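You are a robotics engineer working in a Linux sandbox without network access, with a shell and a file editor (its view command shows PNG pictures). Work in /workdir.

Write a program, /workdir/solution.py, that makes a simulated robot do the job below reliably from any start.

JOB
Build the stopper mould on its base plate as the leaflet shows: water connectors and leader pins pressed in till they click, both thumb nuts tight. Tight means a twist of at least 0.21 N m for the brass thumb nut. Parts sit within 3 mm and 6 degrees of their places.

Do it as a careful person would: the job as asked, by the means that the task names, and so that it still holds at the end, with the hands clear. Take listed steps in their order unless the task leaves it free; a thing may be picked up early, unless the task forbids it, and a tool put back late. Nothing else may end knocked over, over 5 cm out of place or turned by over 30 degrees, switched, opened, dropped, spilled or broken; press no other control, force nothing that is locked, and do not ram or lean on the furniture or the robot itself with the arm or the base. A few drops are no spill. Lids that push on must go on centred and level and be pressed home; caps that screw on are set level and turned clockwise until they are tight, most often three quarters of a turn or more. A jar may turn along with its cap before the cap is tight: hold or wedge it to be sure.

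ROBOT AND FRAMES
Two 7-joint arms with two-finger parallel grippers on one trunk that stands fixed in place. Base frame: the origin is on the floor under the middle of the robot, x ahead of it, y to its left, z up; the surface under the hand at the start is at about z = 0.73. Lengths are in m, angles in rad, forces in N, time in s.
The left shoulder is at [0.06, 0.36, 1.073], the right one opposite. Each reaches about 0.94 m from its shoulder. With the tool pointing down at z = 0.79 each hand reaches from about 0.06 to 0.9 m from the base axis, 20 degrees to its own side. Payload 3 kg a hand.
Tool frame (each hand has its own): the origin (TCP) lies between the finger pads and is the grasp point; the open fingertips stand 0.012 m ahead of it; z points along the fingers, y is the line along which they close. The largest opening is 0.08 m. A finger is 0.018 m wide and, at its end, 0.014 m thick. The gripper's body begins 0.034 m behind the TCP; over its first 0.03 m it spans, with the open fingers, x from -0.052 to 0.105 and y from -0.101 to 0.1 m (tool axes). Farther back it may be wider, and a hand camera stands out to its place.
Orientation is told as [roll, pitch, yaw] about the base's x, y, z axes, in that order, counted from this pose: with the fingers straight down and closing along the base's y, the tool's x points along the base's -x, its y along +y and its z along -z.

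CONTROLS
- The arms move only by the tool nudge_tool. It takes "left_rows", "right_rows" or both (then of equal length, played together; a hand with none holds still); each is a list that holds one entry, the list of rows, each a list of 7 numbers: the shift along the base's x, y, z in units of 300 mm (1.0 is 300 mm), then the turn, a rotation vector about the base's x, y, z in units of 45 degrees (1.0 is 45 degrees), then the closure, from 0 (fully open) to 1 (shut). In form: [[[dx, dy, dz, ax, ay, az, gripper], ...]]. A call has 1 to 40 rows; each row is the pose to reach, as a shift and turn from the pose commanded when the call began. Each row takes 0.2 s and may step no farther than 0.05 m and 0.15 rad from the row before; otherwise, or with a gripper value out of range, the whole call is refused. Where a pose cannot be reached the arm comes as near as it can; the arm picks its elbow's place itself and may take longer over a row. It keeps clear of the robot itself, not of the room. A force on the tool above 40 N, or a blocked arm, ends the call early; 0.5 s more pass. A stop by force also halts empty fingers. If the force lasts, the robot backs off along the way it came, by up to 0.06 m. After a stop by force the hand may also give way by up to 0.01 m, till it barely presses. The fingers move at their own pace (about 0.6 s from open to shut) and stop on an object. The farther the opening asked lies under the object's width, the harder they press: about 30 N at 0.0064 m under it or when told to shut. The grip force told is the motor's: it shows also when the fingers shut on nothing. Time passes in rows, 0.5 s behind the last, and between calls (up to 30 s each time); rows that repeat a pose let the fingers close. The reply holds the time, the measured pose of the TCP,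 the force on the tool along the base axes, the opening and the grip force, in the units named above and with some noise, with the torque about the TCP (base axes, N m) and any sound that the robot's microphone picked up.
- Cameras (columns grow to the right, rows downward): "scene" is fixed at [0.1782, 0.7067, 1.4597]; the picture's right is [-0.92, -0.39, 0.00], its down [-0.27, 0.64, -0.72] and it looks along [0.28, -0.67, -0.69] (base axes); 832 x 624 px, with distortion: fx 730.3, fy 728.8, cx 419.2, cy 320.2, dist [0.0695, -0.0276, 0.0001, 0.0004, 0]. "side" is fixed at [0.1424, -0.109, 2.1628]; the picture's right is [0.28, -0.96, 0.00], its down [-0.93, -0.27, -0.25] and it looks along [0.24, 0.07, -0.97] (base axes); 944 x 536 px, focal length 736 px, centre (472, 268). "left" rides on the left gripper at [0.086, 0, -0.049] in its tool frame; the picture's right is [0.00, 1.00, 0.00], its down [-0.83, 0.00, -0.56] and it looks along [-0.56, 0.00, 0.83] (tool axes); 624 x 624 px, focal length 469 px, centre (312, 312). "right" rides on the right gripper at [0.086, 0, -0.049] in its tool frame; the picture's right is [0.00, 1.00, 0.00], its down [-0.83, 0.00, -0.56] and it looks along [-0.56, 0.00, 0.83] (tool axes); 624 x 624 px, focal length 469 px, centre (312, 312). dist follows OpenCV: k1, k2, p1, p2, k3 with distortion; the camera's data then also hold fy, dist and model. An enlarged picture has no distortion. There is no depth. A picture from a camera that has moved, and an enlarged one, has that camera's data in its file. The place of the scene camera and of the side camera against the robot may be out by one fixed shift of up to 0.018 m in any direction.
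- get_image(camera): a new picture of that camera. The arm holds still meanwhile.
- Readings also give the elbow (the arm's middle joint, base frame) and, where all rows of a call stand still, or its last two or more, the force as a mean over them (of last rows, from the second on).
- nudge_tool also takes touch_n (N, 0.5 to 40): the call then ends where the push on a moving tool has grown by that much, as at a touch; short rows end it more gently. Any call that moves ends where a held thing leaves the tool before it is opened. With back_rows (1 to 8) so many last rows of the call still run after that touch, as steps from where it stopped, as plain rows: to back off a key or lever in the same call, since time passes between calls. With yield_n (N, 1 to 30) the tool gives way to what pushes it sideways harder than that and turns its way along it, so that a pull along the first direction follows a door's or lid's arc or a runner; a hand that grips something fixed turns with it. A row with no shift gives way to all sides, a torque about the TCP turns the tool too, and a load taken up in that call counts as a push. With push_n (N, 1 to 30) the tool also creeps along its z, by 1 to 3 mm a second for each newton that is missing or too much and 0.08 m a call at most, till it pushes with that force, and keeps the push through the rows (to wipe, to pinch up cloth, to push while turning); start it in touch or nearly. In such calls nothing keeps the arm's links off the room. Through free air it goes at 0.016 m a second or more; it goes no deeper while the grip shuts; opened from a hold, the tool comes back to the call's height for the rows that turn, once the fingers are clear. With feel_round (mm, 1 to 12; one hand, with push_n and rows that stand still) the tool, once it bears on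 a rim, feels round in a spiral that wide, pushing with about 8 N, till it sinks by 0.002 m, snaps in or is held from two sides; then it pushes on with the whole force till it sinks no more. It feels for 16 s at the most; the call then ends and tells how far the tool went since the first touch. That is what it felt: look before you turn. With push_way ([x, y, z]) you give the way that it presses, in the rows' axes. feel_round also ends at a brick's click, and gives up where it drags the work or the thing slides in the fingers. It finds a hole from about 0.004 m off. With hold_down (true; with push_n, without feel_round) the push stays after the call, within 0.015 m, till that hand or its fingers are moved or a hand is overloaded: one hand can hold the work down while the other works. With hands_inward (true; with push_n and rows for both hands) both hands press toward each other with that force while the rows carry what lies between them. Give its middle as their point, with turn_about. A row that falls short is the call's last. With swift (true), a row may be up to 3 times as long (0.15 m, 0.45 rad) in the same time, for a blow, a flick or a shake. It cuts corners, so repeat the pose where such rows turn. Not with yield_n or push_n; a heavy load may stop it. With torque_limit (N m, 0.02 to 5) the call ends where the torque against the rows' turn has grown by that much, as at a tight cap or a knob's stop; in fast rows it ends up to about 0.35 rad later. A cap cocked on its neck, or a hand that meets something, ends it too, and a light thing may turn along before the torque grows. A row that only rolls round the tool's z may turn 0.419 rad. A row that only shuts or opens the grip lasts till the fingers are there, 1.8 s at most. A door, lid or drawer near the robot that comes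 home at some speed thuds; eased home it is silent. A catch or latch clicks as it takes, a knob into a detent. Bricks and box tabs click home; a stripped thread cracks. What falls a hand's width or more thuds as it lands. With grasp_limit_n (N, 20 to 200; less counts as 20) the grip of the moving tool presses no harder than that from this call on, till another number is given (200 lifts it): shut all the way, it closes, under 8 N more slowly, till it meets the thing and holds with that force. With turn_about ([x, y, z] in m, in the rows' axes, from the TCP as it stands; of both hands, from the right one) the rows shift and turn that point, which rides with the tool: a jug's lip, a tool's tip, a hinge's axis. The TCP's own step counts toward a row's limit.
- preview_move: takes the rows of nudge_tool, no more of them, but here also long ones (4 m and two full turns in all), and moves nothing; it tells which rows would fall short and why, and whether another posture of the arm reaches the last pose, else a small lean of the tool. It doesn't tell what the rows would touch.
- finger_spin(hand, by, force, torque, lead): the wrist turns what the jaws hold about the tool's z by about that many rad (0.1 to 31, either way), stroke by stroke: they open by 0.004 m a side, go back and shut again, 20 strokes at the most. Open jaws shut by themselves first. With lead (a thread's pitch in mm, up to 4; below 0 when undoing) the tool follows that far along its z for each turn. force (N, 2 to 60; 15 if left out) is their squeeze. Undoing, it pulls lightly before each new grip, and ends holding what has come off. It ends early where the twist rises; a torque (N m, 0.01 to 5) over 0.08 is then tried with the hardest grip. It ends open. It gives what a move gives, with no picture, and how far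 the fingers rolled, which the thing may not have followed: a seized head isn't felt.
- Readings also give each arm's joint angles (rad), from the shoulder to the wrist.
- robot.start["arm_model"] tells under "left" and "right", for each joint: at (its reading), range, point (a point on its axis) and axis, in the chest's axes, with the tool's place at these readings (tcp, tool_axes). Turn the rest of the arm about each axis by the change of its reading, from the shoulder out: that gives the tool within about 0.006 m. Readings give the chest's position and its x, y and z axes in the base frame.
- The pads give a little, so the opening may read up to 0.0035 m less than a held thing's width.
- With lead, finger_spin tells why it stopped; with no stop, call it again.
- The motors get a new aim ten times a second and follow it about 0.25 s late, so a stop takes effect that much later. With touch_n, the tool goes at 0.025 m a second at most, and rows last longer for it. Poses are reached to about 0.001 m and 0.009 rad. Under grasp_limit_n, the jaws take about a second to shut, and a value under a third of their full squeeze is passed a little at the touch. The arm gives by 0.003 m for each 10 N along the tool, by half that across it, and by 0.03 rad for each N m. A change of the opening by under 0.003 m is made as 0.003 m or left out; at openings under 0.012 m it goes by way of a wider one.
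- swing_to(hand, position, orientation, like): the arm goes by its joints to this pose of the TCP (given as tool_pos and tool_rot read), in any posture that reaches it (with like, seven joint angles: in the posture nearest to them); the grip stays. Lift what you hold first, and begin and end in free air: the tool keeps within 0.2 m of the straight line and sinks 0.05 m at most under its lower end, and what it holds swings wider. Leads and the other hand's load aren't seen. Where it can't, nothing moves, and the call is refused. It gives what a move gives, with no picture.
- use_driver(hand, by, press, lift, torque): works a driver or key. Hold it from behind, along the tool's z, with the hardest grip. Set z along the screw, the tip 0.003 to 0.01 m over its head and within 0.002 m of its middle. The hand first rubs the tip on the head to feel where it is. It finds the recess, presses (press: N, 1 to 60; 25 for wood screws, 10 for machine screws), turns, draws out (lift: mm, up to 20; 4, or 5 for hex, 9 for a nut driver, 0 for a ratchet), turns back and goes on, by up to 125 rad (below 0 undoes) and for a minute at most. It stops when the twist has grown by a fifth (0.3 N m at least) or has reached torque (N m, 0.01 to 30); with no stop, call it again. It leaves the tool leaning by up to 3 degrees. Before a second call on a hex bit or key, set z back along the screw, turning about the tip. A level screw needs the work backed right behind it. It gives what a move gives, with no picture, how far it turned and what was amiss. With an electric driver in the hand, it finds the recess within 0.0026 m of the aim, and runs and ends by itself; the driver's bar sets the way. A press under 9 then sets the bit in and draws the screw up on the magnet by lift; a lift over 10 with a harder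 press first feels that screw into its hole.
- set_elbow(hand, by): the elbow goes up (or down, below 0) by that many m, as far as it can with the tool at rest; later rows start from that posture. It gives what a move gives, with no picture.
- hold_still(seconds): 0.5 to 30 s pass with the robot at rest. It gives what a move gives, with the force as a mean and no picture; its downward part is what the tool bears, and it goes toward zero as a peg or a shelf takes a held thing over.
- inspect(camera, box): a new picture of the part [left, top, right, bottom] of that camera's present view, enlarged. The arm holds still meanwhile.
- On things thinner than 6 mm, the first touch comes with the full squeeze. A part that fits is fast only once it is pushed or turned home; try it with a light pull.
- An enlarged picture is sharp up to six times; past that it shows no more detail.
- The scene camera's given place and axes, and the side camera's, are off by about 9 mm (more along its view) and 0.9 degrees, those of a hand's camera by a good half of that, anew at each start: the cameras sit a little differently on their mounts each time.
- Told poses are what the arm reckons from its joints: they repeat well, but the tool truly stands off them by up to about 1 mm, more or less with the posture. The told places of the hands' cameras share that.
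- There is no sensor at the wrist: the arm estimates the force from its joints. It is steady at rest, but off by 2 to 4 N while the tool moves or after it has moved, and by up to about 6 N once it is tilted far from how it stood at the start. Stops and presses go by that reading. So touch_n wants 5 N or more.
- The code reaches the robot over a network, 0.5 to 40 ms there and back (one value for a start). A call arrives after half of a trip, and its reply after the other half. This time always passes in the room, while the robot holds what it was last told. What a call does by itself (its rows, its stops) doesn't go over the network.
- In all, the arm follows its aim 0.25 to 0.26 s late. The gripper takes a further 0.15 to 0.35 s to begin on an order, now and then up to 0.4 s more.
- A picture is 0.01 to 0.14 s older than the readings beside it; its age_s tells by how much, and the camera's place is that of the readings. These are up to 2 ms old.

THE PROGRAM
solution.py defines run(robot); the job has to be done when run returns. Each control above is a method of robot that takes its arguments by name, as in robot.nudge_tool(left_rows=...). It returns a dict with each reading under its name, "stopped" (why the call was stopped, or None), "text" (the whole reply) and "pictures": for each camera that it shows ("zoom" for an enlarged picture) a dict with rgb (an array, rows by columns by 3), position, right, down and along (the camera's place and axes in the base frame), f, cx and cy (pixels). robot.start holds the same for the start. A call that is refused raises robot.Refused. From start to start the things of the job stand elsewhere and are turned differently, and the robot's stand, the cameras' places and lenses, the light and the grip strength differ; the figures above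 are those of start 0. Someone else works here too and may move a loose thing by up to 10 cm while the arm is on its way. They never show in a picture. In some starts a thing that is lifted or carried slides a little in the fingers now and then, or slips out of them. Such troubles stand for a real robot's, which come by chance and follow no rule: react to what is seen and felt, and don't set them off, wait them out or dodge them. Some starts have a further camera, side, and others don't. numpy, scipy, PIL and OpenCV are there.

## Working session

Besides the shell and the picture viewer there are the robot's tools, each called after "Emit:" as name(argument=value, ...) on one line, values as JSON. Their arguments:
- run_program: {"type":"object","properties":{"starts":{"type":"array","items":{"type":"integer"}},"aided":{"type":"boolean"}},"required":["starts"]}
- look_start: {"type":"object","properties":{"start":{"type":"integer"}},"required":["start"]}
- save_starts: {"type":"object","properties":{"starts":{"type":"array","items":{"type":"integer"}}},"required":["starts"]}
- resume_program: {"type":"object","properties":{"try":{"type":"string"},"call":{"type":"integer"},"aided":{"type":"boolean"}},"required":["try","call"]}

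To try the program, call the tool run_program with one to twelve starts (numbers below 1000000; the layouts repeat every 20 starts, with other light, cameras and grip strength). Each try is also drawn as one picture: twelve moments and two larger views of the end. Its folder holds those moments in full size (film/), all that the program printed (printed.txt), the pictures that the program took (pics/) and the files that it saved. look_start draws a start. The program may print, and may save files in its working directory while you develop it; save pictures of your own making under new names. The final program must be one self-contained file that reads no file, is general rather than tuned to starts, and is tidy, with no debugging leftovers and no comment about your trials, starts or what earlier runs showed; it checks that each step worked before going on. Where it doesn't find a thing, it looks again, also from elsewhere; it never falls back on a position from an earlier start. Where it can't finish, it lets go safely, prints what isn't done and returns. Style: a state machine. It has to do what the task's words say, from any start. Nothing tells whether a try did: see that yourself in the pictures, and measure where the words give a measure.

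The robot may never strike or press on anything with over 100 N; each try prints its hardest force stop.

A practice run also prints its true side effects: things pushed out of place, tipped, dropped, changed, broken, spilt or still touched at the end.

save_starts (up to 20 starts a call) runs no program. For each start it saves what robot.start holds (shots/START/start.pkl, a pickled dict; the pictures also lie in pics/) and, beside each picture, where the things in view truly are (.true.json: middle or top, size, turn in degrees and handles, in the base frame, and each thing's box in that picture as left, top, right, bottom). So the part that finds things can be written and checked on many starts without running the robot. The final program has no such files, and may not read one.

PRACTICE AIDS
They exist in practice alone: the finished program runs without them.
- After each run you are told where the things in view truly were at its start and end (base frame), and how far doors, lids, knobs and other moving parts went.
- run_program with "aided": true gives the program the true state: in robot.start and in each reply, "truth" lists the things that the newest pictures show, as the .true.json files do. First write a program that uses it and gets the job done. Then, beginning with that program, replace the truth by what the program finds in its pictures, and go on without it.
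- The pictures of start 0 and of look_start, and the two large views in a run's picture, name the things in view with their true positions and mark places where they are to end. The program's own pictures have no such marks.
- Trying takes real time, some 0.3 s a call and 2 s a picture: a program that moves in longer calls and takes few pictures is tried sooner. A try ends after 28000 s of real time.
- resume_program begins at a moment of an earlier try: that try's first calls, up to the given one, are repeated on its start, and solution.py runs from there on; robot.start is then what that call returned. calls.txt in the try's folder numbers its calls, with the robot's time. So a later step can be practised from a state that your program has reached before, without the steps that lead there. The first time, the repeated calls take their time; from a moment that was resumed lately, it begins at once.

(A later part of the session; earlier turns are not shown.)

```bash
cd /workdir && cat src/b_shapes.py
```

```text
# ---------------------------------------------------------------- shapes

def circle(centre, radius, spacing):
    """Points and tangents of a level circle."""
    count = 4 * max(3, int(np.pi / 2 * radius / spacing))
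    angles = np.arange(count) * 2 * np.pi / count
    outward = np.c_[np.cos(angles), np.sin(angles), np.zeros(count)]
    return np.hstack([centre + radius * outward, np.cross(Z, outward)])


def line(a, b, spacing):
    """Points and tangents of a straight edge."""
    a, b = np.asarray(a, float), np.asarray(b, float)
    count = max(1, int(np.linalg.norm(b - a) / spacing))
    along = (np.arange(count)[:, None] + 0.5) / count
    return np.hstack([a + (b - a) * along, np.tile(unit(b - a), (count, 1))])


def trace(polygon, spacing):
    """Evenly spaced points round a polygon."""
    closed = np.vstack([polygon, polygon[:1]])
    way = np.r_[0, np.cumsum(np.linalg.norm(np.diff(closed, axis=0), axis=1))]
    stops = np.linspace(0, way[-1], int(np.clip(way[-1] / spacing, 12, 400)), endpoint=False)
    return np.stack([np.interp(stops, way, values) for values in closed.T], axis=1)


class Turned:
    """A body of revolution about z. The profile lists (height, radius) in mm."""

    SPACING = 1.2 * MM

    def __init__(self, profile, bore=0.0, reversible=False):
        self.profile = np.array(profile, float) * MM
        self.bore, self.reversible = bore * MM, reversible
        self.height, radius = self.profile.max(axis=0)
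        self.half = np.array([radius, radius, self.height / 2])
        self.walls = np.array([[*a, *b] for a, b in itertools.pairwise(self.profile) if b[0] > a[0]])
        steps = [point for i, point in enumerate(self.profile) if i in (0, len(profile) - 1)
                 or point[0] in (self.profile[i - 1, 0], self.profile[i + 1, 0])]
        self.rims = np.vstack([circle(Z * h, r, self.SPACING) for h, r in steps])
        self.mouths = [circle(Z * h, self.bore, self.SPACING) for h in (0, self.height)]

    def radius_at(self, height):
        return np.interp(height, *self.profile.T, left=0, right=0)

    def corners(self, margin):
        """Points that span the body, grown by a margin."""
        return np.vstack([circle(Z * (h + margin * (2 * h / self.height - 1)), r + margin, 4 * MM)[:, :3]
                          for h, r in self.profile])

    def surface(self):
        """Points all over the body, for keeping clear of it."""
        heights = np.linspace(0, self.height, int(self.height / (4 * MM)) + 2)
        rings = (*self.profile, *zip(heights, self.radius_at(heights)))
        return np.vstack([circle(Z * h, r, 2 * MM)[:, :3] for h, r in rings])

    def edges(self, eye):
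        """The edges that show from a point, as rows of point and tangent."""
        distance = np.hypot(*eye[:2]) + 1e-9
        toward = np.array([*eye[:2] / distance, 0])
        across = np.cross(Z, toward)
        found = [self.rims]
        for h0, r0, h1, r1 in self.walls:
            cosine = (r0 + (r1 - r0) / (h1 - h0) * (eye[2] - h0)) / distance
            for side in (1, -1) if abs(cosine) < 0.9 else ():
                outward = cosine * toward + side * np.sqrt(1 - cosine ** 2) * across
                found.append(line(Z * h0 + r0 * outward, Z * h1 + r1 * outward, self.SPACING))
        if self.bore and not 0 < eye[2] < self.height:
            found.append(self.mouths[int(eye[2] > 0)])
        found = np.vstack(found)
        mouth = np.hypot(found[:, 0], found[:, 1]) < self.bore + 1e-6
        return found[mouth | ~self.hides(found[:, :3], eye)]

    def hides(self, points, eye):
        """Which points lie behind the body, seen from the eye."""
        ray = (eye - points)[:, None]
        start = points[:, None]
        h0, r0, h1, r1 = self.walls.T
        ends = (np.stack([h0 + 0.2 * MM, h1 - 0.2 * MM])[:, None] - start[..., 2]) / (ray[..., 2] + 1e-12)
        first, last = np.maximum(ends.min(0), 0), np.minimum(ends.max(0), 1)
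        nearest = -np.sum(start[..., :2] * ray[..., :2], -1) / (np.sum(ray[..., :2] ** 2, -1) + 1e-12)
        at = start + ray * np.clip(nearest, first, last)[..., None]
        radius = r0 + (r1 - r0) * (at[..., 2] - h0) / (h1 - h0)
        return np.any((first < last) & (np.hypot(at[..., 0], at[..., 1]) < radius - 0.25 * MM), axis=1)

    def skin(self, eye, low, high):
        """Points of the surface between two heights that face the eye."""
        heights, angles = np.meshgrid(np.linspace(low, high, 7)[1:-1], np.arange(12) * np.pi / 6)
        outward = np.c_[np.cos(angles.ravel()), np.sin(angles.ravel()), np.zeros(angles.size)]
        points = outward * self.radius_at(heights.ravel())[:, None] + Z * heights.ravel()[:, None]
        found = [points[np.sum(unit(eye - points) * outward, axis=1) > 0.3]]
        for end, facing in ((0, eye[2] < 0), (-1, eye[2] > self.height)):
            h, r = self.profile[end]
            if facing and low <= h <= high:
                found.append(circle(Z * h, (r + self.bore) / 2, 2 * MM)[:, :3])
        found = np.vstack(found)
        return found[~self.hides(found, eye)]

    def attitudes(self):
        """The ways in which it can rest on a level surface."""
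        result = {"upright": pose()}
        h, r = self.profile.T
        if not self.reversible and self.height < 15 * r[-1]:
            result["inverted"] = shift(z=self.height) @ spin(X, np.pi)
        ahead = h > self.height / 2
        slope = max(np.min((r[i] - r[~ahead]) / (h[i] - h[~ahead])) for i in np.flatnonzero(ahead))
        lying = spin(Y, np.pi / 2 - np.arctan(slope)) @ shift(z=-self.height / 2)
        result["lying"] = shift(z=-carry(lying, np.c_[r, 0 * r, h])[:, 2].min()) @ lying
        return result

    def resting_up(self, up):
        """Which way is up, in its own axes, once it has sunk into the attitude nearest to this one."""
        rise = min((1, -1, self.attitudes()["lying"][2, 2]), key=lambda z: abs(np.arcsin(z) - np.arcsin(0.999 * up[2])))
        return unit(up * [1, 1, 0]) * np.sqrt(1 - rise ** 2) + Z * rise


class Polished(Turned):
    """A slim steel body. It mirrors the bench, so its outline is faint; but streaks of light run along it."""

    def streaks(self, eye):
        """Lines along the shank, then lines beyond each end, where the streaks stop."""
        across = unit(np.cross(Z, eye)) * self.profile[-1, 1]
        spans = ((10 * MM, self.height - 3 * MM, 0.7), (-13 * MM, -3 * MM, 1.3), (self.height + 3 * MM, self.height + 13 * MM, 1.3))
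        return [np.stack([line(Z * low + side * across, Z * high + side * across, 3 * MM) for side in (-width, 0, width)])
                for low, high, width in spans]


class Block:
    """A box standing on z = 0 with holes along x, given as (x, radius of the rim) in mm."""

    SPACING = 2.5 * MM

    def __init__(self, size, holes=(), blind=(), floors=()):
        self.half = np.array(size) * MM / 2
        self.height, self.reversible = 2 * self.half[2], not blind and not floors
        self.holes = [(s * x * MM, r * MM) for x, r in (*holes, *blind) for s in ((1, -1) if x else (1,))]
        through = [(s * x * MM, r * MM) for x, r in (*holes, *floors) for s in ((1, -1) if x else (1,))]
        self.mouths = [np.vstack([np.zeros((0, 6))] + [circle([x, 0, z], r, 2 * MM) for x, r in found])
                       for z, found in ((0, through), (self.height, self.holes))]
        self.sides = []
        for along, a, b in ((0, 1, 2), (1, 0, 2), (2, 0, 1)):
            for sa, sb in itertools.product((1, -1), repeat=2):
                na, nb = np.eye(3)[a] * sa, np.eye(3)[b] * sb
                middle = (na + nb + Z) * self.half
                reach = np.eye(3)[along] * self.half
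                self.sides.append((middle, na, nb, line(middle - reach, middle + reach, self.SPACING)))

    def corners(self, margin):
        return np.array(list(itertools.product((1, -1), repeat=3))) * (self.half + margin) + Z * self.half

    def surface(self):
        grid = np.stack(np.meshgrid(*(np.linspace(-1, 1, int(h / (3 * MM)) + 2) for h in self.half)), -1)
        rim = trace(np.array([(1, 1, 2), (1, -1, 2), (-1, -1, 2), (-1, 1, 2)]) * self.half, 1.5 * MM)
        return np.vstack([(grid[np.abs(grid).max(axis=-1) == 1] + Z) * self.half, rim])

    def edges(self, eye):
        found = [edge for middle, na, nb, edge in self.sides
                 if max(unit(eye - middle) @ na, unit(eye - middle) @ nb) > 0.08]
        if not 0 < eye[2] < self.height:
            found.append(self.mouths[int(eye[2] > 0)])
        return np.vstack([np.zeros((0, 6))] + found)

    def hides(self, points, eye):
        half = self.half - 0.3 * MM
        ends = (np.stack([-half, half])[:, None] + Z * self.half - points) / (eye - points + 1e-12)
        return np.maximum(ends.min(0).max(1), 0) < np.minimum(ends.max(0).min(1), 1)

    def skin(self, eye, low, high):
        grid = np.array(list(itertools.product(np.linspace(-0.85, 0.85, 8), (-0.7, 0.7))))
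        found = []
        for axis, sign in itertools.product(range(3), (1, -1)):
            points = (np.insert(grid, axis, sign, axis=1) + Z) * self.half
            if unit(eye - points.mean(axis=0))[axis] * sign > 0.4:
                found.append(points)
        return np.vstack([np.zeros((0, 3))] + found)

    def attitudes(self):
        result = {"upright": pose()}
        if not self.reversible:
            result["inverted"] = shift(z=self.height) @ spin(X, np.pi)
        if self.half[2] > 0.4 * self.half.max():
            result["lying"] = shift(z=self.half[0]) @ spin(Y, np.pi / 2) @ shift(z=-self.half[2])
            result["sideways"] = shift(z=self.half[1]) @ spin(X, np.pi / 2) @ shift(z=-self.half[2])
        return result

    def resting_up(self, up):
        return np.sign(up) * (np.abs(up) == np.abs(up).max())


class Assembly:
    """The base plate with its posts, and the parts on it as (shape, pose). The origin is on the plate's
    face, midway between the posts; x runs along them toward the IN port, y toward the ports."""

    PORTS = np.array([[34, 58, 0], [-34, 58, 0]]) * MM
    SLAB = (Block((244, 122, 16)), shift(0, 17 * MM, -16 * MM))
    POSTS = [(shape, shift(x=side * x * MM)) for side in (1, -1) for x, shape in (
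        (86, Turned([(0, 5), (101, 5), (102, 4)])), (50, Turned([(0, 6), (48.5, 6), (50, 4.5)])))]

    def __init__(self, parts=()):
        self.members = [self.SLAB, *self.POSTS, *parts]

    def edges(self, eye):
        found = [circle(port, 13 * MM, 1.5 * MM) for port in self.PORTS]
        for shape, frame in self.members:
            edges = shape.edges(carry(inverse(frame), eye))[::1 if isinstance(shape, Block) else 2]
            found.append(np.hstack([carry(frame, edges[:, :3]), edges[:, 3:] @ frame[:3, :3].T]))
        found = np.vstack(found)
        found = found[found[:, 2] > -1e-6]
        return found[~self.hides(found[:, :3], eye)]

    def hides(self, points, eye):
        return np.any([shape.hides(carry(inverse(frame), points), carry(inverse(frame), eye))
                       for shape, frame in self.members], axis=0)

    def surface(self):
        return np.vstack([carry(frame, shape.surface()) for shape, frame in self.members])


@dataclass(frozen=True, eq=False)
class Kind:
    """A kind of thing. Its paint lists (colour, lowest height, highest height), and
    the fingertips go as far as 'grip' under its top; all in mm."""

    name: str
    shape: object
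    paint: tuple = ()
    grip: float = 0.0
    count: int = 1
    rests: str = "upright"


CONNECTOR = Turned([(0, 3.9), (1.1, 5), (12, 5), (12, 8.3), (12.7, 8.8), (27.3, 8.8), (28, 8.3), (28, 4.5),
                    (32.8, 4.5), (33.8, 3.5), (35, 3.5), (36, 4.5), (40.5, 4.5), (41, 4)])
CONNECTOR_BORE = Turned([(40.9, 2.7), (41, 2.7)])
BLUE_CONNECTOR, RED_CONNECTOR = (
    Kind(f"{colour} connector", CONNECTOR, ((colour, 12, 28), ("brass", 1, 12), ("brass", 28, 40)), 10.5, 1, "lying")
    for colour in ("blue", "red"))
EJECTOR_PLATE = Kind("black ejector plate", Block((128, 56, 14), [(50, 7.6)], [(0, 8.3), (26, 8.3)]),
                     (("black", 0, 14),), 10)
EJECTOR_PIN = Kind("ejector pin", Polished([(0, 7), (6, 7), (6, 4), (87, 4), (88, 3)]), (("steel", 12, 88),), 18, 3)
PIN_TIP = Turned(EJECTOR_PIN.shape.profile[-2:] / MM)
RETAINER_PLATE = Kind("red retainer plate", Block((128, 56, 10), [(0, 5.9), (26, 5.9), (50, 7.6)]),
                      (("red", 0, 10),), 7.3)
SPRING = Kind("return spring", Turned([(0, 12.5), (2.5, 12.5), (2.5, 11.3), (22, 11.3), (22, 12.5), (24.5, 12.5)],
                                      6.5, True), (("yellow", 0, 24.5),), 9, 2)
RISER = Kind("riser block", Block((40, 56, 50), [(0, 7)]), (("green", 0, 50),), 13, 2)
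CORE_PLATE = Kind("silver core plate", Block((212, 56, 18), [(86, 6.8)], [(0, 11.9), (26, 11.9), (50, 7.2)],
                                             [(0, 5.7), (26, 5.7)]), (("steel", 0, 18),), 14)
LEADER_PIN = Kind("leader pin", Turned([(0, 4.8), (1.2, 6), (13, 6), (13, 8), (21.6, 8), (21.6, 7.6), (22.7, 6),
                                        (37, 6), (41, 4)]), (("jet", 0, 41),), 16, 2, "lying")
CORE = Kind("copper core", Turned([(0, 11), (6, 11), (6, 8.6), (32.5, 7.7), (34, 6.3)], 4.3),
            (("copper", 0, 34),), 16, 3)
CLAMP_PLATE = Kind("blue clamp plate", Block((212, 56, 10), [(0, 10.1), (26, 10.1), (50, 9.7), (86, 6.8)]),
                   (("blue", 0, 10),), 7.3)
NUT = Kind("thumb nut", Turned([(0, 9), (12, 9), (15, 13.8), (27, 13.8), (28, 13)], 5.6), (("brass", 0, 28),), 9, 2)
PIN_RACK = Kind("pin rack", Block((124, 34, 16), blind=[(0, 8.3), (45, 8.3)]), (("cream", 0, 16),))
LONG_RACK = Kind("long rack", Block((178, 34, 16), blind=[(24, 6.6), (72, 6.6)]), (("cream", 0, 16),))
BASE_PLATE = Kind("base plate", Assembly.SLAB[0])
PIN_POCKETS = [shift(x * MM, 0, 5 * MM) for x in (-45, 0, 45)]


@dataclass(frozen=True)
class Step:
    """One part's place on the base plate, and the height at which its foot meets what guides it; in mm."""

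    kind: Kind
    x: float
    y: float
    z: float
    mouth: float
    finish: str = "lay"

    @property
    def place(self):
        return shift(self.x * MM, self.y * MM, self.z * MM)


STEPS = (
    Step(BLUE_CONNECTOR, 34, 58, -12, 0, "press"),
    Step(RED_CONNECTOR, -34, 58, -12, 0, "press"),
    Step(EJECTOR_PLATE, 0, 0, 0, 50),
    *(Step(EJECTOR_PIN, x, 0, 8, 14) for x in (0, 26, -26)),
    Step(RETAINER_PLATE, 0, 0, 14, 96),
    *(Step(SPRING, x, 0, 24, 50) for x in (50, -50)),
    *(Step(RISER, x, 0, 0, 102) for x in (86, -86)),
    Step(CORE_PLATE, 0, 0, 50, 102),
    *(Step(LEADER_PIN, x, 0, 55, 68, "press") for x in (50, -50)),
    *(Step(CORE, x, 0, 62, 96) for x in (0, 26, -26)),
    Step(CLAMP_PLATE, 0, 0, 68, 102),
    *(Step(NUT, x, 0, 78, 102, "screw") for x in (86, -86)),
)
PARTS = tuple(dict.fromkeys(step.kind for step in STEPS))


@dataclass(eq=False)
class Thing:
    """One thing on the bench, and how well the pictures bore it out."""

    kind: Kind
    frame: np.ndarray
    score: float = 0.0

    @property
    def middle(self):
        return carry(self.frame, Z * self.kind.shape.half)

    @property
    def top(self):
        return carry(self.frame, self.kind.shape.corners(0))[:, 2].max()

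    @property
    def bottom(self):
        return carry(self.frame, self.kind.shape.corners(0))[:, 2].min()

    @property
    def up(self):
        return self.kind.shape.resting_up(self.frame[2, :3])

    @property
    def lies(self):
        return abs(self.up[2]) < 0.9

    @property
    def stands(self):
        return self.up[2] >= 0.9

    @property
    def has_heading(self):
        return self.lies or isinstance(self.kind.shape, Block)

    def turned(self, turn):
        """The thing after a rotation about its middle."""
        return Thing(self.kind, pose(turn, self.middle) @ shift(*-self.middle) @ self.frame)

    def straightened(self):
        """The thing as it would rest if nothing tilted it."""
        return self.turned(align(self.frame[:3, :3] @ self.up, Z))

    def footprint(self, margin=0.0):
        """The outline seen from above, as a convex polygon."""
        corners = carry(self.frame, self.kind.shape.corners(margin))
        return cv2.convexHull(corners[:, :2].astype(np.float32))[:, 0]

    def matches(self, other):
        """Whether another is of the same kind, and at about the same spot."""
        return self.kind is other.kind and np.linalg.norm((self.middle - other.middle)[:2]) < 0.02

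    def encloses(self, points, margin):
        half = self.kind.shape.half
        return np.all(np.abs(carry(inverse(self.frame), points) - Z * half) < half + margin, axis=-1)
```

```bash
cd /workdir && cat src/c_vision.py; cat heldtest.py heldsum.py exams.py reg.py off.py
```

```text
# ---------------------------------------------------------------- vision

LUMA_CHROMA = np.array([[0.3, 0.5, 0.2], [0.7, -0.7, 0.0], [0.4, 0.4, -0.8]], np.float32)
HUES = {"red": (2, 14), "copper": (20, 13), "brass": (43, 13), "yellow": (50, 12),
        "green": (135, 30), "blue": (216, 24)}
DARKS = {"black": 0.95, "jet": 0.6}


def sample(image, pixels, mode=cv2.INTER_LINEAR):
    pixels = np.atleast_3d(pixels).astype(np.float32)
    return cv2.remap(image, pixels[..., 0], pixels[..., 1], mode)


def bearings(tensor, faint):
    """The directions of the edges in a structure tensor, as vectors at twice their angle, of length up to 1."""
    xx, xy, yy = np.moveaxis(tensor, -1, 0)
    strength = np.sqrt(xx + yy) + 1e-3
    return np.dstack([yy - xx, -2 * xy]) / (strength * (strength + faint))[..., None]


def structure(image, blur):
    """The structure tensor (xx, xy, yy) of a picture's colour gradient."""
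    image = cv2.GaussianBlur(cv2.transform(image, LUMA_CHROMA / 32), (0, 0), blur)
    dx, dy = cv2.Scharr(image, -1, 1, 0), cv2.Scharr(image, -1, 0, 1)
    return cv2.merge([cv2.transform(product, np.ones((1, 3))) for product in (dx * dx, dx * dy, dy * dy)])


class View:
    """One picture of a hand's camera. 'screens' are the (shape, pose) that stand in its way."""

    def __init__(self, picture, mount, white, screens=()):
        axes = np.c_[picture["right"], picture["down"], picture["along"]]
        self.told = pose(Rotation.from_matrix(axes).as_matrix(), picture["position"])
        self.camera = self.told @ mount
        self.focal = picture["f"]
        self.centre = np.array([picture["cx"], picture["cy"]]) - 0.5
        self.rgb, self.white = np.ascontiguousarray(picture["rgb"], np.uint8), white.astype(np.float32)
        self.size = np.array(self.rgb.shape[1::-1])
        self.screens = list(screens)
        self.heeded = np.full(self.rgb.shape[:2], 255, np.uint8)
        self.level = np.median(self.image)
        self.faint = max(2.5, 3 * np.sqrt(np.median(self.tensor[..., 0] + self.tensor[..., 2])))

    @property
    def image(self):
        return cv2.transform(np.float32(self.rgb), np.diag(1 / self.white))

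    @property
    @functools.lru_cache(maxsize=6)
    def tensor(self):
        """The heeded edges. They take much memory, so only those of the last few views are kept."""
        return structure(self.image, 0.7) * cv2.merge([np.float32(self.heeded) / 255] * 3)

    def heeding(self, mask):
        """The view with its edges counted only as far as a mask (0 to 1) says."""
        view = copy.copy(self)
        view.heeded = np.uint8(self.heeded * mask)
        return view

    def since(self, earlier):
        """The view as far as its fine detail differs from that of an earlier one from about the same place."""
        def detail(view):
            shades = np.log(cv2.GaussianBlur(view.image, (0, 0), 0.9) + 0.3 * view.level) @ LUMA_CHROMA.T
            return shades - cv2.GaussianBlur(shades, (0, 0), 2.5)

        def energy(image):
            return cv2.GaussianBlur(np.sum(image ** 2, axis=2), (0, 0), 2)

        now, before = detail(self), detail(earlier)
        greys = [np.uint8(np.clip(128 + 400 * image[..., 0], 0, 255)) for image in (now, before)]
        flow = np.clip(cv2.calcOpticalFlowFarneback(*greys, None, 0.5, 2, 61, 6, 5, 1.1, 0), -8, 8)
        before = sample(before, np.dstack(np.meshgrid(*map(np.arange, self.size))) + flow, cv2.INTER_CUBIC)
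        change = energy(now - before)
        new = np.clip(change / (4 * np.median(change) + 0.2 * energy(before)) - 1, 0, 1)
        return self.heeding(cv2.dilate(new, np.ones((3, 3))))

    def apart_from(self, solids):
        """The view without the edges of some known (shape, pose), and without all of the round ones."""
        mask = np.ones_like(self.heeded)
        for shape, frame in solids:
            if isinstance(shape, Turned):
                cv2.fillConvexPoly(mask, np.rint(self.outline(shape, frame, 0)).astype(np.int32), 0)
            reach = 1.3 * MM * self.scale(frame[:3, 3])
            _, pixels, normals = self.edges_of(shape, frame)
            along = normals[:, ::-1] * [reach, -reach]
            cv2.polylines(mask, np.rint(np.stack([pixels - along, pixels + along], axis=1)).astype(np.int32),
                          False, 0, int(np.clip(1.5 * reach, 3, 15)))
        return self.heeding(mask)

    @property
    def eye(self):
        return self.camera[:3, 3]

    def project(self, points):
        local = (points - self.eye) @ self.camera[:3, :3]
        return self.centre + self.focal * local[..., :2] / np.maximum(local[..., 2:], 0.01)

    def on_level(self, pixels, height):
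        rays = np.insert((pixels - self.centre) / self.focal, 2, 1, axis=-1) @ self.camera[:3, :3].T
        return self.eye + rays * (height - self.eye[2]) / np.minimum(rays[..., 2:], -0.05)

    def shows(self, points, others=()):
        """Which points lie in the picture with nothing in front of them."""
        pixels = self.project(points)
        shown = np.all((pixels > 5) & (pixels < self.size - 6), axis=1)
        for shape, frame in (*self.screens, *others):
            if shown.any():
                local = inverse(frame)
                shown[shown] = ~shape.hides(carry(local, points[shown]), carry(local, self.eye))
        return shown

    def edges_of(self, shape, frame, others=()):
        """A shape's edge points in this view, with their pixels and normals."""
        edges = shape.edges(carry(inverse(frame), self.eye))
        points = carry(frame, edges[:, :3])
        shown = self.shows(points, others)
        points, tangents = points[shown], edges[shown, 3:] @ frame[:3, :3].T
        pixels = self.project(points)
        along = unit(self.project(points + 1e-4 * tangents) - pixels)
        return points, pixels, np.c_[along[:, 1], -along[:, 0]]

    def edge_strength(self, pixels, normals, offsets):
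        """How clearly (0 to 1) an edge of the right direction shows at offsets along each normal."""
        tensor = sample(self.tensor, pixels[:, None] + normals[:, None] * offsets[:, None], cv2.INTER_CUBIC)
        nx, ny = normals.T[:, :, None]
        across = tensor[..., 0] * nx ** 2 + 2 * tensor[..., 1] * nx * ny + tensor[..., 2] * ny ** 2
        strength = np.sqrt(np.maximum(4 * across - 3 * (tensor[..., 0] + tensor[..., 2]), 0))
        return strength / (strength + self.faint)

    def outline(self, shape, frame, margin):
        """The convex polygon that a shape, grown by a margin, covers in the picture."""
        return cv2.convexHull(self.project(carry(frame, shape.corners(margin))).astype(np.float32))[:, 0]

    def colour_at(self, colour, pixels):
        return colour_match(colour, sample(self.rgb, np.clip(pixels, 0, self.size - 1)[None]) / self.white, self.level)[0]

    def scale(self, point):
        """Pixels for each metre at a point."""
        return self.focal / max((point - self.eye) @ self.camera[:3, 2], 0.02)


class EdgeSearch:
    """The edges that a view shows near a shape's expected ones."""

    def __init__(self, view, shape, frame, reach, others=()):
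        self.view = view
        self.points, self.pixels, self.normals = view.edges_of(shape, frame, others)
        self.scale = view.scale(frame[:3, 3])
        self.reach = max(reach * self.scale, 2.0)
        offsets = np.arange(-np.ceil(self.reach) - 1, np.ceil(self.reach) + 1.1, 0.5 if self.reach < 12 else 1)
        if not len(self.points):
            self.peaks = self.places = np.zeros((0, 1))
            return
        strength = view.edge_strength(self.pixels, self.normals, offsets)
        before, at, after = strength[:, :-2], strength[:, 1:-1], strength[:, 2:]
        self.peaks = np.where((at >= before) & (at > after) & (at > 0.35), at, 0)
        self.places = offsets[1:-1] + (offsets[1] - offsets[0]) * np.clip(
            0.5 * (before - after) / np.minimum(before - 2 * at + after, -1e-6), -1, 1)

    def match(self, expected, width):
        """For each point the offset of the likeliest edge, and its weight."""
        weights = self.peaks ** 2 * np.exp(-0.5 * ((self.places - expected[:, None]) / width) ** 2)
        best = np.arange(len(weights)), weights.argmax(axis=1)
        return self.places[best], weights[best]

    def slopes(self, origin):
        """How each point's offset changes as the shape shifts and turns about an origin."""
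        turn = self.view.camera[:3, :3]
        depth = (self.points - self.view.eye) @ turn[:, 2]
        forward = -np.sum((self.pixels - self.view.centre) * self.normals, axis=1)
        by_shift = np.c_[self.normals * self.view.focal, forward] / depth[:, None] @ turn.T
        return np.hstack([by_shift, np.cross(self.points - origin, by_shift)])


def freedoms(shifts=(), turns=()):
    """Ways in which a pose may be off, from (direction, how much) pairs."""
    return np.array([[*np.multiply(*s), 0, 0, 0] for s in shifts] + [[0, 0, 0, *np.multiply(*t)] for t in turns]).T


def fit(shape, frame, views, ways, reach, others=(), pivot=None):
    """Moves a shape, in the given ways, till its edges lie on those of the views."""
    pivot = frame[:3, 3] if pivot is None else pivot
    amounts = np.zeros(ways.shape[1])

    def moved():
        twist = ways @ amounts
        return pose(rotation(twist[3:]), pivot + twist[:3]) @ shift(*-pivot) @ frame

    for span in (reach, reach / 2, reach / 4):
        searches = [EdgeSearch(view, shape, moved(), span, others) for view in views]
        searches = [(s, s.slopes(pivot) @ ways) for s in searches if len(s.points) > 5]
        start = amounts.copy()
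        for narrowing in (0.7, 0.5, 0.35, 0.25, 0.2):
            normal, gradient = np.eye(len(amounts)), -amounts
            for search, slopes in searches:
                expected = slopes @ (amounts - start)
                width = max(search.reach * narrowing, 1.0)
                found, weights = search.match(expected, width)
                weighted = slopes.T * weights / (4 * width ** 2)
                normal = normal + weighted @ slopes
                gradient = gradient + weighted @ (found - expected)
            amounts = amounts + np.linalg.solve(normal, gradient)
    return moved()


def promise(shape, frames, views, blur, others=()):
    """How well, roughly, the views' edges suit each of many like poses of a shape."""
    merits = np.zeros(len(frames))
    for view in views:
        eye = carry(inverse(frames[0]), view.eye)
        edges = shape.edges(eye)
        edges = edges[view.shows(carry(frames[0], edges[:, :3]), others)]
        if len(edges):
            edges = edges[::len(edges) // 150 + 1]
            weights = rarity(edges[:, 3:]) / len(edges)
            for lines, weight in zip(shape.streaks(eye), (0.35, -0.1, -0.1)) if isinstance(shape, Polished) else ():
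                lines = lines.reshape(-1, 6)
                edges = np.vstack([edges, lines])
                weights = np.r_[weights, view.shows(carry(frames[0], lines[:, :3]), others) * weight / len(lines)]
            field = cv2.GaussianBlur(bearings(view.tensor, view.faint), (0, 0), blur * view.scale(frames[0, :3, 3]))
            for some in np.array_split(np.arange(len(frames)), 10):
                start, end = (view.project(points @ frames[some, :3, :3].transpose(0, 2, 1) + frames[some, None, :3, 3])
                              for points in (edges[:, :3], edges[:, :3] + 1e-4 * edges[:, 3:]))
                x, y = np.moveaxis(unit(end - start), -1, 0)
                found = sample(field, start)
                merits[some] += (found[..., 0] * (x * x - y * y) + found[..., 1] * 2 * x * y) @ weights
    return merits


def rarity(directions):
    """Weights of mean 1 under which edges count the less, the more of them have the same direction."""
    weights = np.maximum(np.sum(np.abs(directions @ directions.T) > 0.97, axis=1), 4) ** -0.5
    return weights / weights.mean()


def support(shape, frame, views, tolerance, others=(), even=False):
    """The share of a shape's edges that the views bear out, and how many points say so.
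    If it is to be even, one long straight edge doesn't make up for the rest."""
    shares = [np.zeros(0)]
    for view in views:
        search = EdgeSearch(view, shape, frame, 2 * tolerance, others)
        if len(search.points):
            weights = search.match(np.zeros(len(search.points)), max(tolerance * search.scale, 0.8))[1]
            shown = np.minimum(weights / 0.5, 1)
            shares.append(min(shown, shown * rarity(search.normals), key=np.sum) if even else shown)
    shares = np.concatenate(shares)
    return shares.sum() / (len(shares) + 5), len(shares)


def streakiness(shape, frame, view, others):
    """How much more clearly streaks run along a polished shape than beyond its ends."""
    shares = []
    for lines in shape.streaks(carry(inverse(frame), view.eye)):
        left, middle, right = carry(frame, lines[..., :3])
        shown = view.shows(middle, others)
        across = view.project(right) - view.project(left)
        offsets = np.linspace(-0.65, 0.65, 25) * np.linalg.norm(across[0])
        strength = view.edge_strength(view.project(middle), unit(across), offsets).max(axis=1)
        shares.append(np.minimum(strength[shown] ** 2 / 0.5, 1).sum() / (shown.sum() + 1))
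    return shares[0] - np.mean(shares[1:])


def likeness(shape, frame, view, others):
    """How well a view bears out a shape's edges, evenly counted, and its streaks; and how many points say so."""
    share, count = support(shape, frame, [view], 0.6 * MM, others, even=True)
    if isinstance(shape, Polished) and count:
        share = max(share, (share + streakiness(shape, frame, view, others)) / 2)
    return share, count


def colour_match(colour, rgb, level):
    """How well (0 to 1) white-balanced pixels suit a named colour."""
    hue, saturation, value = np.moveaxis(cv2.cvtColor(np.atleast_3d(rgb), cv2.COLOR_RGB2HSV), -1, 0)
    chroma = saturation * value / level
    if colour in DARKS:
        return np.clip(2.5 * (1 - value / level / DARKS[colour]), 0, 1) * (chroma < 0.2)
    if colour == "steel":
        return np.clip((value / level - 0.4) / 0.3, 0, 1) * (saturation < 0.2)
    if colour == "cream":
        return (value > level) * (saturation < 0.4) * 1.0
    middle, spread = HUES[colour]
    off = np.abs((hue - middle + 180) % 360 - 180) / spread
    match = np.clip(2 - 1.3 * off, 0, 1) * np.clip((saturation - 0.15) / 0.15, 0, 1) * np.clip(chroma / 0.15, 0, 1)
    return np.maximum(match, 0.45 * (value > 225)) if colour in ("brass", "copper") else match


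def paint_match(kind, frame, view, others=()):
    """How well the worst of a thing's colours shows where it should, less how its main one shows around it."""
    shares = []
    for colour, low, high in kind.paint:
        points = carry(frame, kind.shape.skin(carry(inverse(frame), view.eye), low * MM, high * MM))
        points = points[view.shows(points, others)]
        if len(points):
            shares.append(view.colour_at(colour, view.project(points)).mean())
    around = view.colour_at(kind.paint[0][0], trace(view.outline(kind.shape, frame, 6 * MM), 3)).mean()
    return min(shares, default=0.0) - around * (kind.paint[0][0] != "steel")


def find_ports(view, height):
    """The base plate's pose from its blue and red rings, or None."""
    rings = []
    for colour in ("blue", "red"):
        mask = colour_match(colour, cv2.GaussianBlur(view.image, (0, 0), 0.8), view.level) > 0.4
        found = []
        for contour in cv2.findContours(mask.astype(np.uint8), cv2.RETR_EXTERNAL, cv2.CHAIN_APPROX_NONE)[0]:
            points = view.on_level(contour[:, 0].astype(float), height)
            radii = np.linalg.norm(points - points.mean(axis=0), axis=1)
            if 10 * MM < radii.mean() < 16 * MM and radii.std() < 1.5 * MM:
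                found.append(points.mean(axis=0))
        rings.append(found)
    blue_port, red_port = Assembly.PORTS
    for blue, red in itertools.product(*rings):
        if abs(np.linalg.norm(blue - red) - np.linalg.norm(blue_port - red_port)) < 6 * MM:
            turn = rotation(Z * np.arctan2(*(blue - red)[1::-1]))
            return pose(turn, (blue + red) / 2) @ shift(*-(blue_port + red_port) / 2)
    return None


def calibrate(views, base):
    """Finds the base plate's pose and how each camera sits on its mount.

    'views' holds for each hand its pictures of the plate. Returns the pose and the mounts."""
    shape = Assembly()
    spread = np.array([0.02, 0.02, 0.01, 0.05] + [0.005, 0.005, 0.005, 0.01, 0.01, 0.01] * len(views))

    def apply(values):
        mounts = {}
        for side, six in zip(views, values[4:].reshape(-1, 6)):
            mounts[side] = pose(rotation(six[3:]), six[:3])
            for view in views[side]:
                view.camera = view.told @ mounts[side]
        return shift(*values[:3]) @ base @ spin(Z, values[3]), mounts

    def misfit(values):
        frame = apply(values)[0]
        return np.concatenate([weights * np.sum((view.project(carry(frame, points)) - pixels) * normals, axis=1)
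                               for view, points, pixels, normals, weights in marks] + [values / spread])

    marks = []
    for view in itertools.chain(*views.values()):
        rough = find_ports(view, base[2, 3])
        rough = base if rough is None or gap(rough, base)[0] > 0.04 else rough
        anyhow = freedoms([(axis, 0.01) for axis in (X, Y, Z)], [(axis, 0.03) for axis in (X, Y, Z)])
        frame = fit(shape, fit(shape, rough, [view], anyhow, 8 * MM), [view], anyhow, 3 * MM)
        if support(shape, frame, [view], 0.5 * MM)[0] > 0.45:
            search = EdgeSearch(view, shape, frame, MM)
            offsets, weights = search.match(np.zeros(len(search.points)), 1.0)
            marks.append((view, carry(inverse(frame), search.points),
                          search.pixels + search.normals * offsets[:, None], search.normals, weights / 8))
    if any(sum(mark[0] in own for mark in marks) < 4 for own in views.values()):
        return None
    return apply(least_squares(misfit, np.zeros(len(spread)), x_scale=spread).x)

import sys,os
os.environ['OMP_NUM_THREADS']='1'; os.environ['OPENBLAS_NUM_THREADS']='1'
exec(open('/workdir/off.py').read())
cv2.setNumThreads(1); dev_view=lambda *a,**k:None
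np.set_printoptions(precision=1,suppress=True,linewidth=190)
def cases(pick):
    for d in sorted(glob.glob('/workdir/runs/029_*')+glob.glob('/workdir/runs/03[2-9]_*')):
        run=os.path.basename(d); L=open(d+'/log.txt').read().splitlines(); first=False
        for l in L:
            if l.startswith('== '): kind=' '.join(l.split()[4:-2]); first='aside=False' in l
            if l.endswith(' insert') and first:
                first=False
                if pick(kind): yield run,int(l.split()[1][1:])
if __name__=='__main__':
    part=int(sys.argv[1]); pins=sys.argv[2]=='pins'
    C=list(cases(lambda k:(k=='ejector pin')==pins)); C=C[part::2] if pins else C[part::8]
    for run,call in C:
        f=f'/workdir/runs/{run}/state_{call:04d}_insert.pkl'; b=restore(open(f,'rb').read(),None,os.path.dirname(f)); h=b.carrier
        v=view_for(run,b,h,call)
        if v is None: continue
        tall=[(s,fr) for s,fr in b.site.mould() if s.height>0.06]; out=[]
        for dz in (0,0.004,0.011):
            r=find_in_fingers(b.thing.kind.shape,h.tool@shift(z=-dz)@b.held,h.tool,[v],tall)
            if r is None: out.append('None'); continue
            M=inverse(h.tool)@r@inverse(b.held); e=(inverse(h.tool)@r)[:3,3]-b.held[:3,3]
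            out.append(f"{e[0]*1e3:5.1f} {e[2]*1e3:5.1f} {rotation_vector(M[:3,:3])[1]/DEG:5.1f}")
        print(run,call,ab(b.thing.kind),'|',' | '.join(out),flush=True)
import sys,numpy as np
rows=[l for f in sys.argv[1:] for l in open(f)]; bad=[0,0,0]
for l in rows:
    p=[np.array(x.split(),float) if 'None' not in x else np.full(3,99.) for x in l.split('|')[1:]]
    b=[abs(p[0][0])>1.5 or abs(p[0][1])>2.5 or abs(p[0][2])>2]+[abs(x[0]-p[0][0])>1.2 or abs(x[1]-p[0][1])>2.5 for x in p[1:]]
    bad=np.add(bad,b)
    if b[0]: print(l.rstrip())
print(len(rows),'bad',bad)
# collects the examinations of a run: (call, leads, views, others, thing)
exec(open('off.py').read())
import re
def exams(run):
    ins=[int(l.split()[0]) for l in open(f'/workdir/runs/{run}/calls.txt') if l.split()[-1]=='inspect']
    log=[(int(m[1]),m[2],float(m[3]),float(m[4])) for m in re.finditer(r'#(\d+) exam: (.*) lead ([\d.]+) score ([\d.]+)',open(f'/workdir/runs/{run}/log.txt').read())]
    fs=sorted(glob.glob(f'/workdir/runs/{run}/state_*.pkl'))
    for i,f in enumerate(fs):
        if not f.endswith('_examine.pkl'): continue
        b=restore(open(f,'rb').read(),None,os.path.dirname(f)); c=int(os.path.basename(f)[6:10]); end=int(os.path.basename(fs[i+1])[6:10]) if i+1<len(fs) else 1e9
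        mine=[e for e in log if c<e[0]<=end]
        while mine and (L:=b.site.next_leads()):
            e=mine[0]
            if L[0].kind.name!=e[1] or abs(L[0].score-e[2])>0.006: continue
            mine.pop(0); hand=b.hands[int(L[0].middle[1] < min(b.site.base[1, 3], 0.1))]
            V=[view_at(run,k,b,hand) for k in ins if c<k<=e[0]]; c=e[0]
            O=solids_near(b.site.solids(),L[0].middle)
            yield e,L,V,O
import sys,os
os.environ['OMP_NUM_THREADS']='1'; os.environ['OPENBLAS_NUM_THREADS']='1'
exec(open('/workdir/exams.py').read())
cv2.setNumThreads(1); dev_view=lambda *a,**k:None
np.set_printoptions(precision=1,suppress=True,linewidth=190)
for d in sorted(glob.glob('/workdir/runs/03[23]_*'))[int(sys.argv[1])::2]:
    run=os.path.basename(d); txt=open(d+'/log.txt').read(); level=state(run).site.level; first=int(re.search(r'== #(\d+)',txt)[1]); seen=[]
    for e,L,V,O in exams(run):
        if e[1]=='ejector pin' or e[0]<=first or not 0.42<e[3]<0.8: continue
        m=re.search(rf'#{e[0]} exam: .* at \[(.*?)\] rise (\S+)',txt); mid=np.array(m[1].split(),float)
        if any(np.linalg.norm(mid-s)<3 for s in seen): continue
        seen.append(mid); V=[v.apart_from(O) for v in V]; t=locate(L,V,O,level); off=np.linalg.norm(t.middle*1e3-mid)
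        print(run,e[0],ab(t.kind),f"{e[3]:.2f}->{t.score:.2f} off {off:.1f} rise {m[2]}->{t.frame[2,2]:.2f}",'CHANGED' if off>1.5 or abs(t.score-e[3])>0.04 else '',flush=True)
import glob,pickle,time,sys,json,os
for f in ('a_geom','kin','b_shapes','c_vision','d_find','e_hand','f_plan','g_build','z_dev'):
    exec(compile(open(f'/workdir/src/{f}.py').read(),f,'exec'))
del print
dev_masks=lambda v:None
def state(run,call=None):
    fs=sorted(glob.glob(f'/workdir/runs/{run}/state_*.pkl'))
    f=fs[-1] if call is None else [f for f in fs if int(os.path.basename(f)[6:10])<=call][-1]
    return restore(open(f,'rb').read(),None,os.path.dirname(f))
def getview(run,call,b,width=0.08,side=None):
    f=glob.glob(f'/workdir/runs/{run}/pics/{call:03d}_*.png')[0]; j=json.load(open(f[:-3]+'json')); j['rgb']=cv2.imread(f)[...,::-1]
    side=side or ('left' if 'left' in f else 'right'); h=[h for h in b.hands if h.side==side][0]
    v=View(j,h.mount,h.white); t=v.told@inverse(CAMERA); v.screens=[(FINGER,t@shift(0,s*(width/2+FINGER.half[1]+MM),-0.034)) for s in (1,-1)]; v.tool=t
    return v
def calls(run): return [int(os.path.basename(f).split('_')[0]) for f in sorted(glob.glob(f'/workdir/runs/{run}/pics/*.png'))]
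def draw(v,items,scale=1,others=()):
    im=cv2.resize(np.clip(v.image[...,::-1],0,255).astype(np.uint8),None,fx=scale,fy=scale,interpolation=cv2.INTER_CUBIC)
    for shape,frame in items:
        for p in v.edges_of(shape,frame,others)[1]: cv2.circle(im,tuple(int(x*16) for x in (p+.5)*scale-.5),12,(255,0,255),-1,cv2.LINE_AA,4)
    return im
def picno(run,call):
    cs=[int(l.split()[0]) for l in open(f'/workdir/runs/{run}/calls.txt') if l.split()[-1] in('get_image','inspect')]
    ps=[p for p in sorted(set(calls(run))) if p>0]
    return dict(zip(cs[::-1],ps[::-1]))[call]
def view_at(run,call,b,hand,width=0.08):
    return getview(run,picno(run,call),b,width,hand.side)
def ab(k): return ''.join(w[0] for w in k.name.split())
def topview(site,centre,half=0.16,px=480,tools=()):
    im=np.full((px,px,3),40,np.uint8); k=px/2/half
    def P(p): return np.c_[px/2-(p[:,1]-centre[1])*k,px/2-(p[:,0]-centre[0])*k]
    pts=site.cloud(); pts=pts[np.argsort(pts[:,2])]; cols=cv2.applyColorMap(np.uint8(np.clip((pts[:,2]-site.level)*1600,0,255))[:,None],cv2.COLORMAP_TURBO)[:,0]
    for p,c in zip(P(pts),cols): cv2.circle(im,tuple(int(v) for v in p),2,[int(x) for x in c],-1)
    for t in site.things: cv2.putText(im,ab(t.kind),tuple(int(v) for v in P(t.middle[None])[0]),0,0.45,(255,255,255),1)
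    for tool,op in tools:
        for lo,hi in hand_boxes(op):
            c=np.array(list(itertools.product(*zip(lo,hi)))); cv2.polylines(im,[cv2.convexHull(P(carry(tool,c)).astype(np.int32))],True,(255,255,255),1)
    return im
def view_for(run,b,hand,call):
    """the picture taken from the hand's present pose"""
    eye=(hand.tool@CAMERA)[:3,3]; best=None
    for f in glob.glob(f'/workdir/runs/{run}/pics/*_{hand.side}.json'):
        j=json.load(open(f)); d=np.linalg.norm(np.array(j['position'])-eye)
        if d<0.0015:
            n=int(os.path.basename(f).split('_')[0])
            if best is None or (round(d,4),n)<best[:2]: best=(round(d,4),n)
    return getview(run,best[1],b,hand.width,hand.side) if best else None
```

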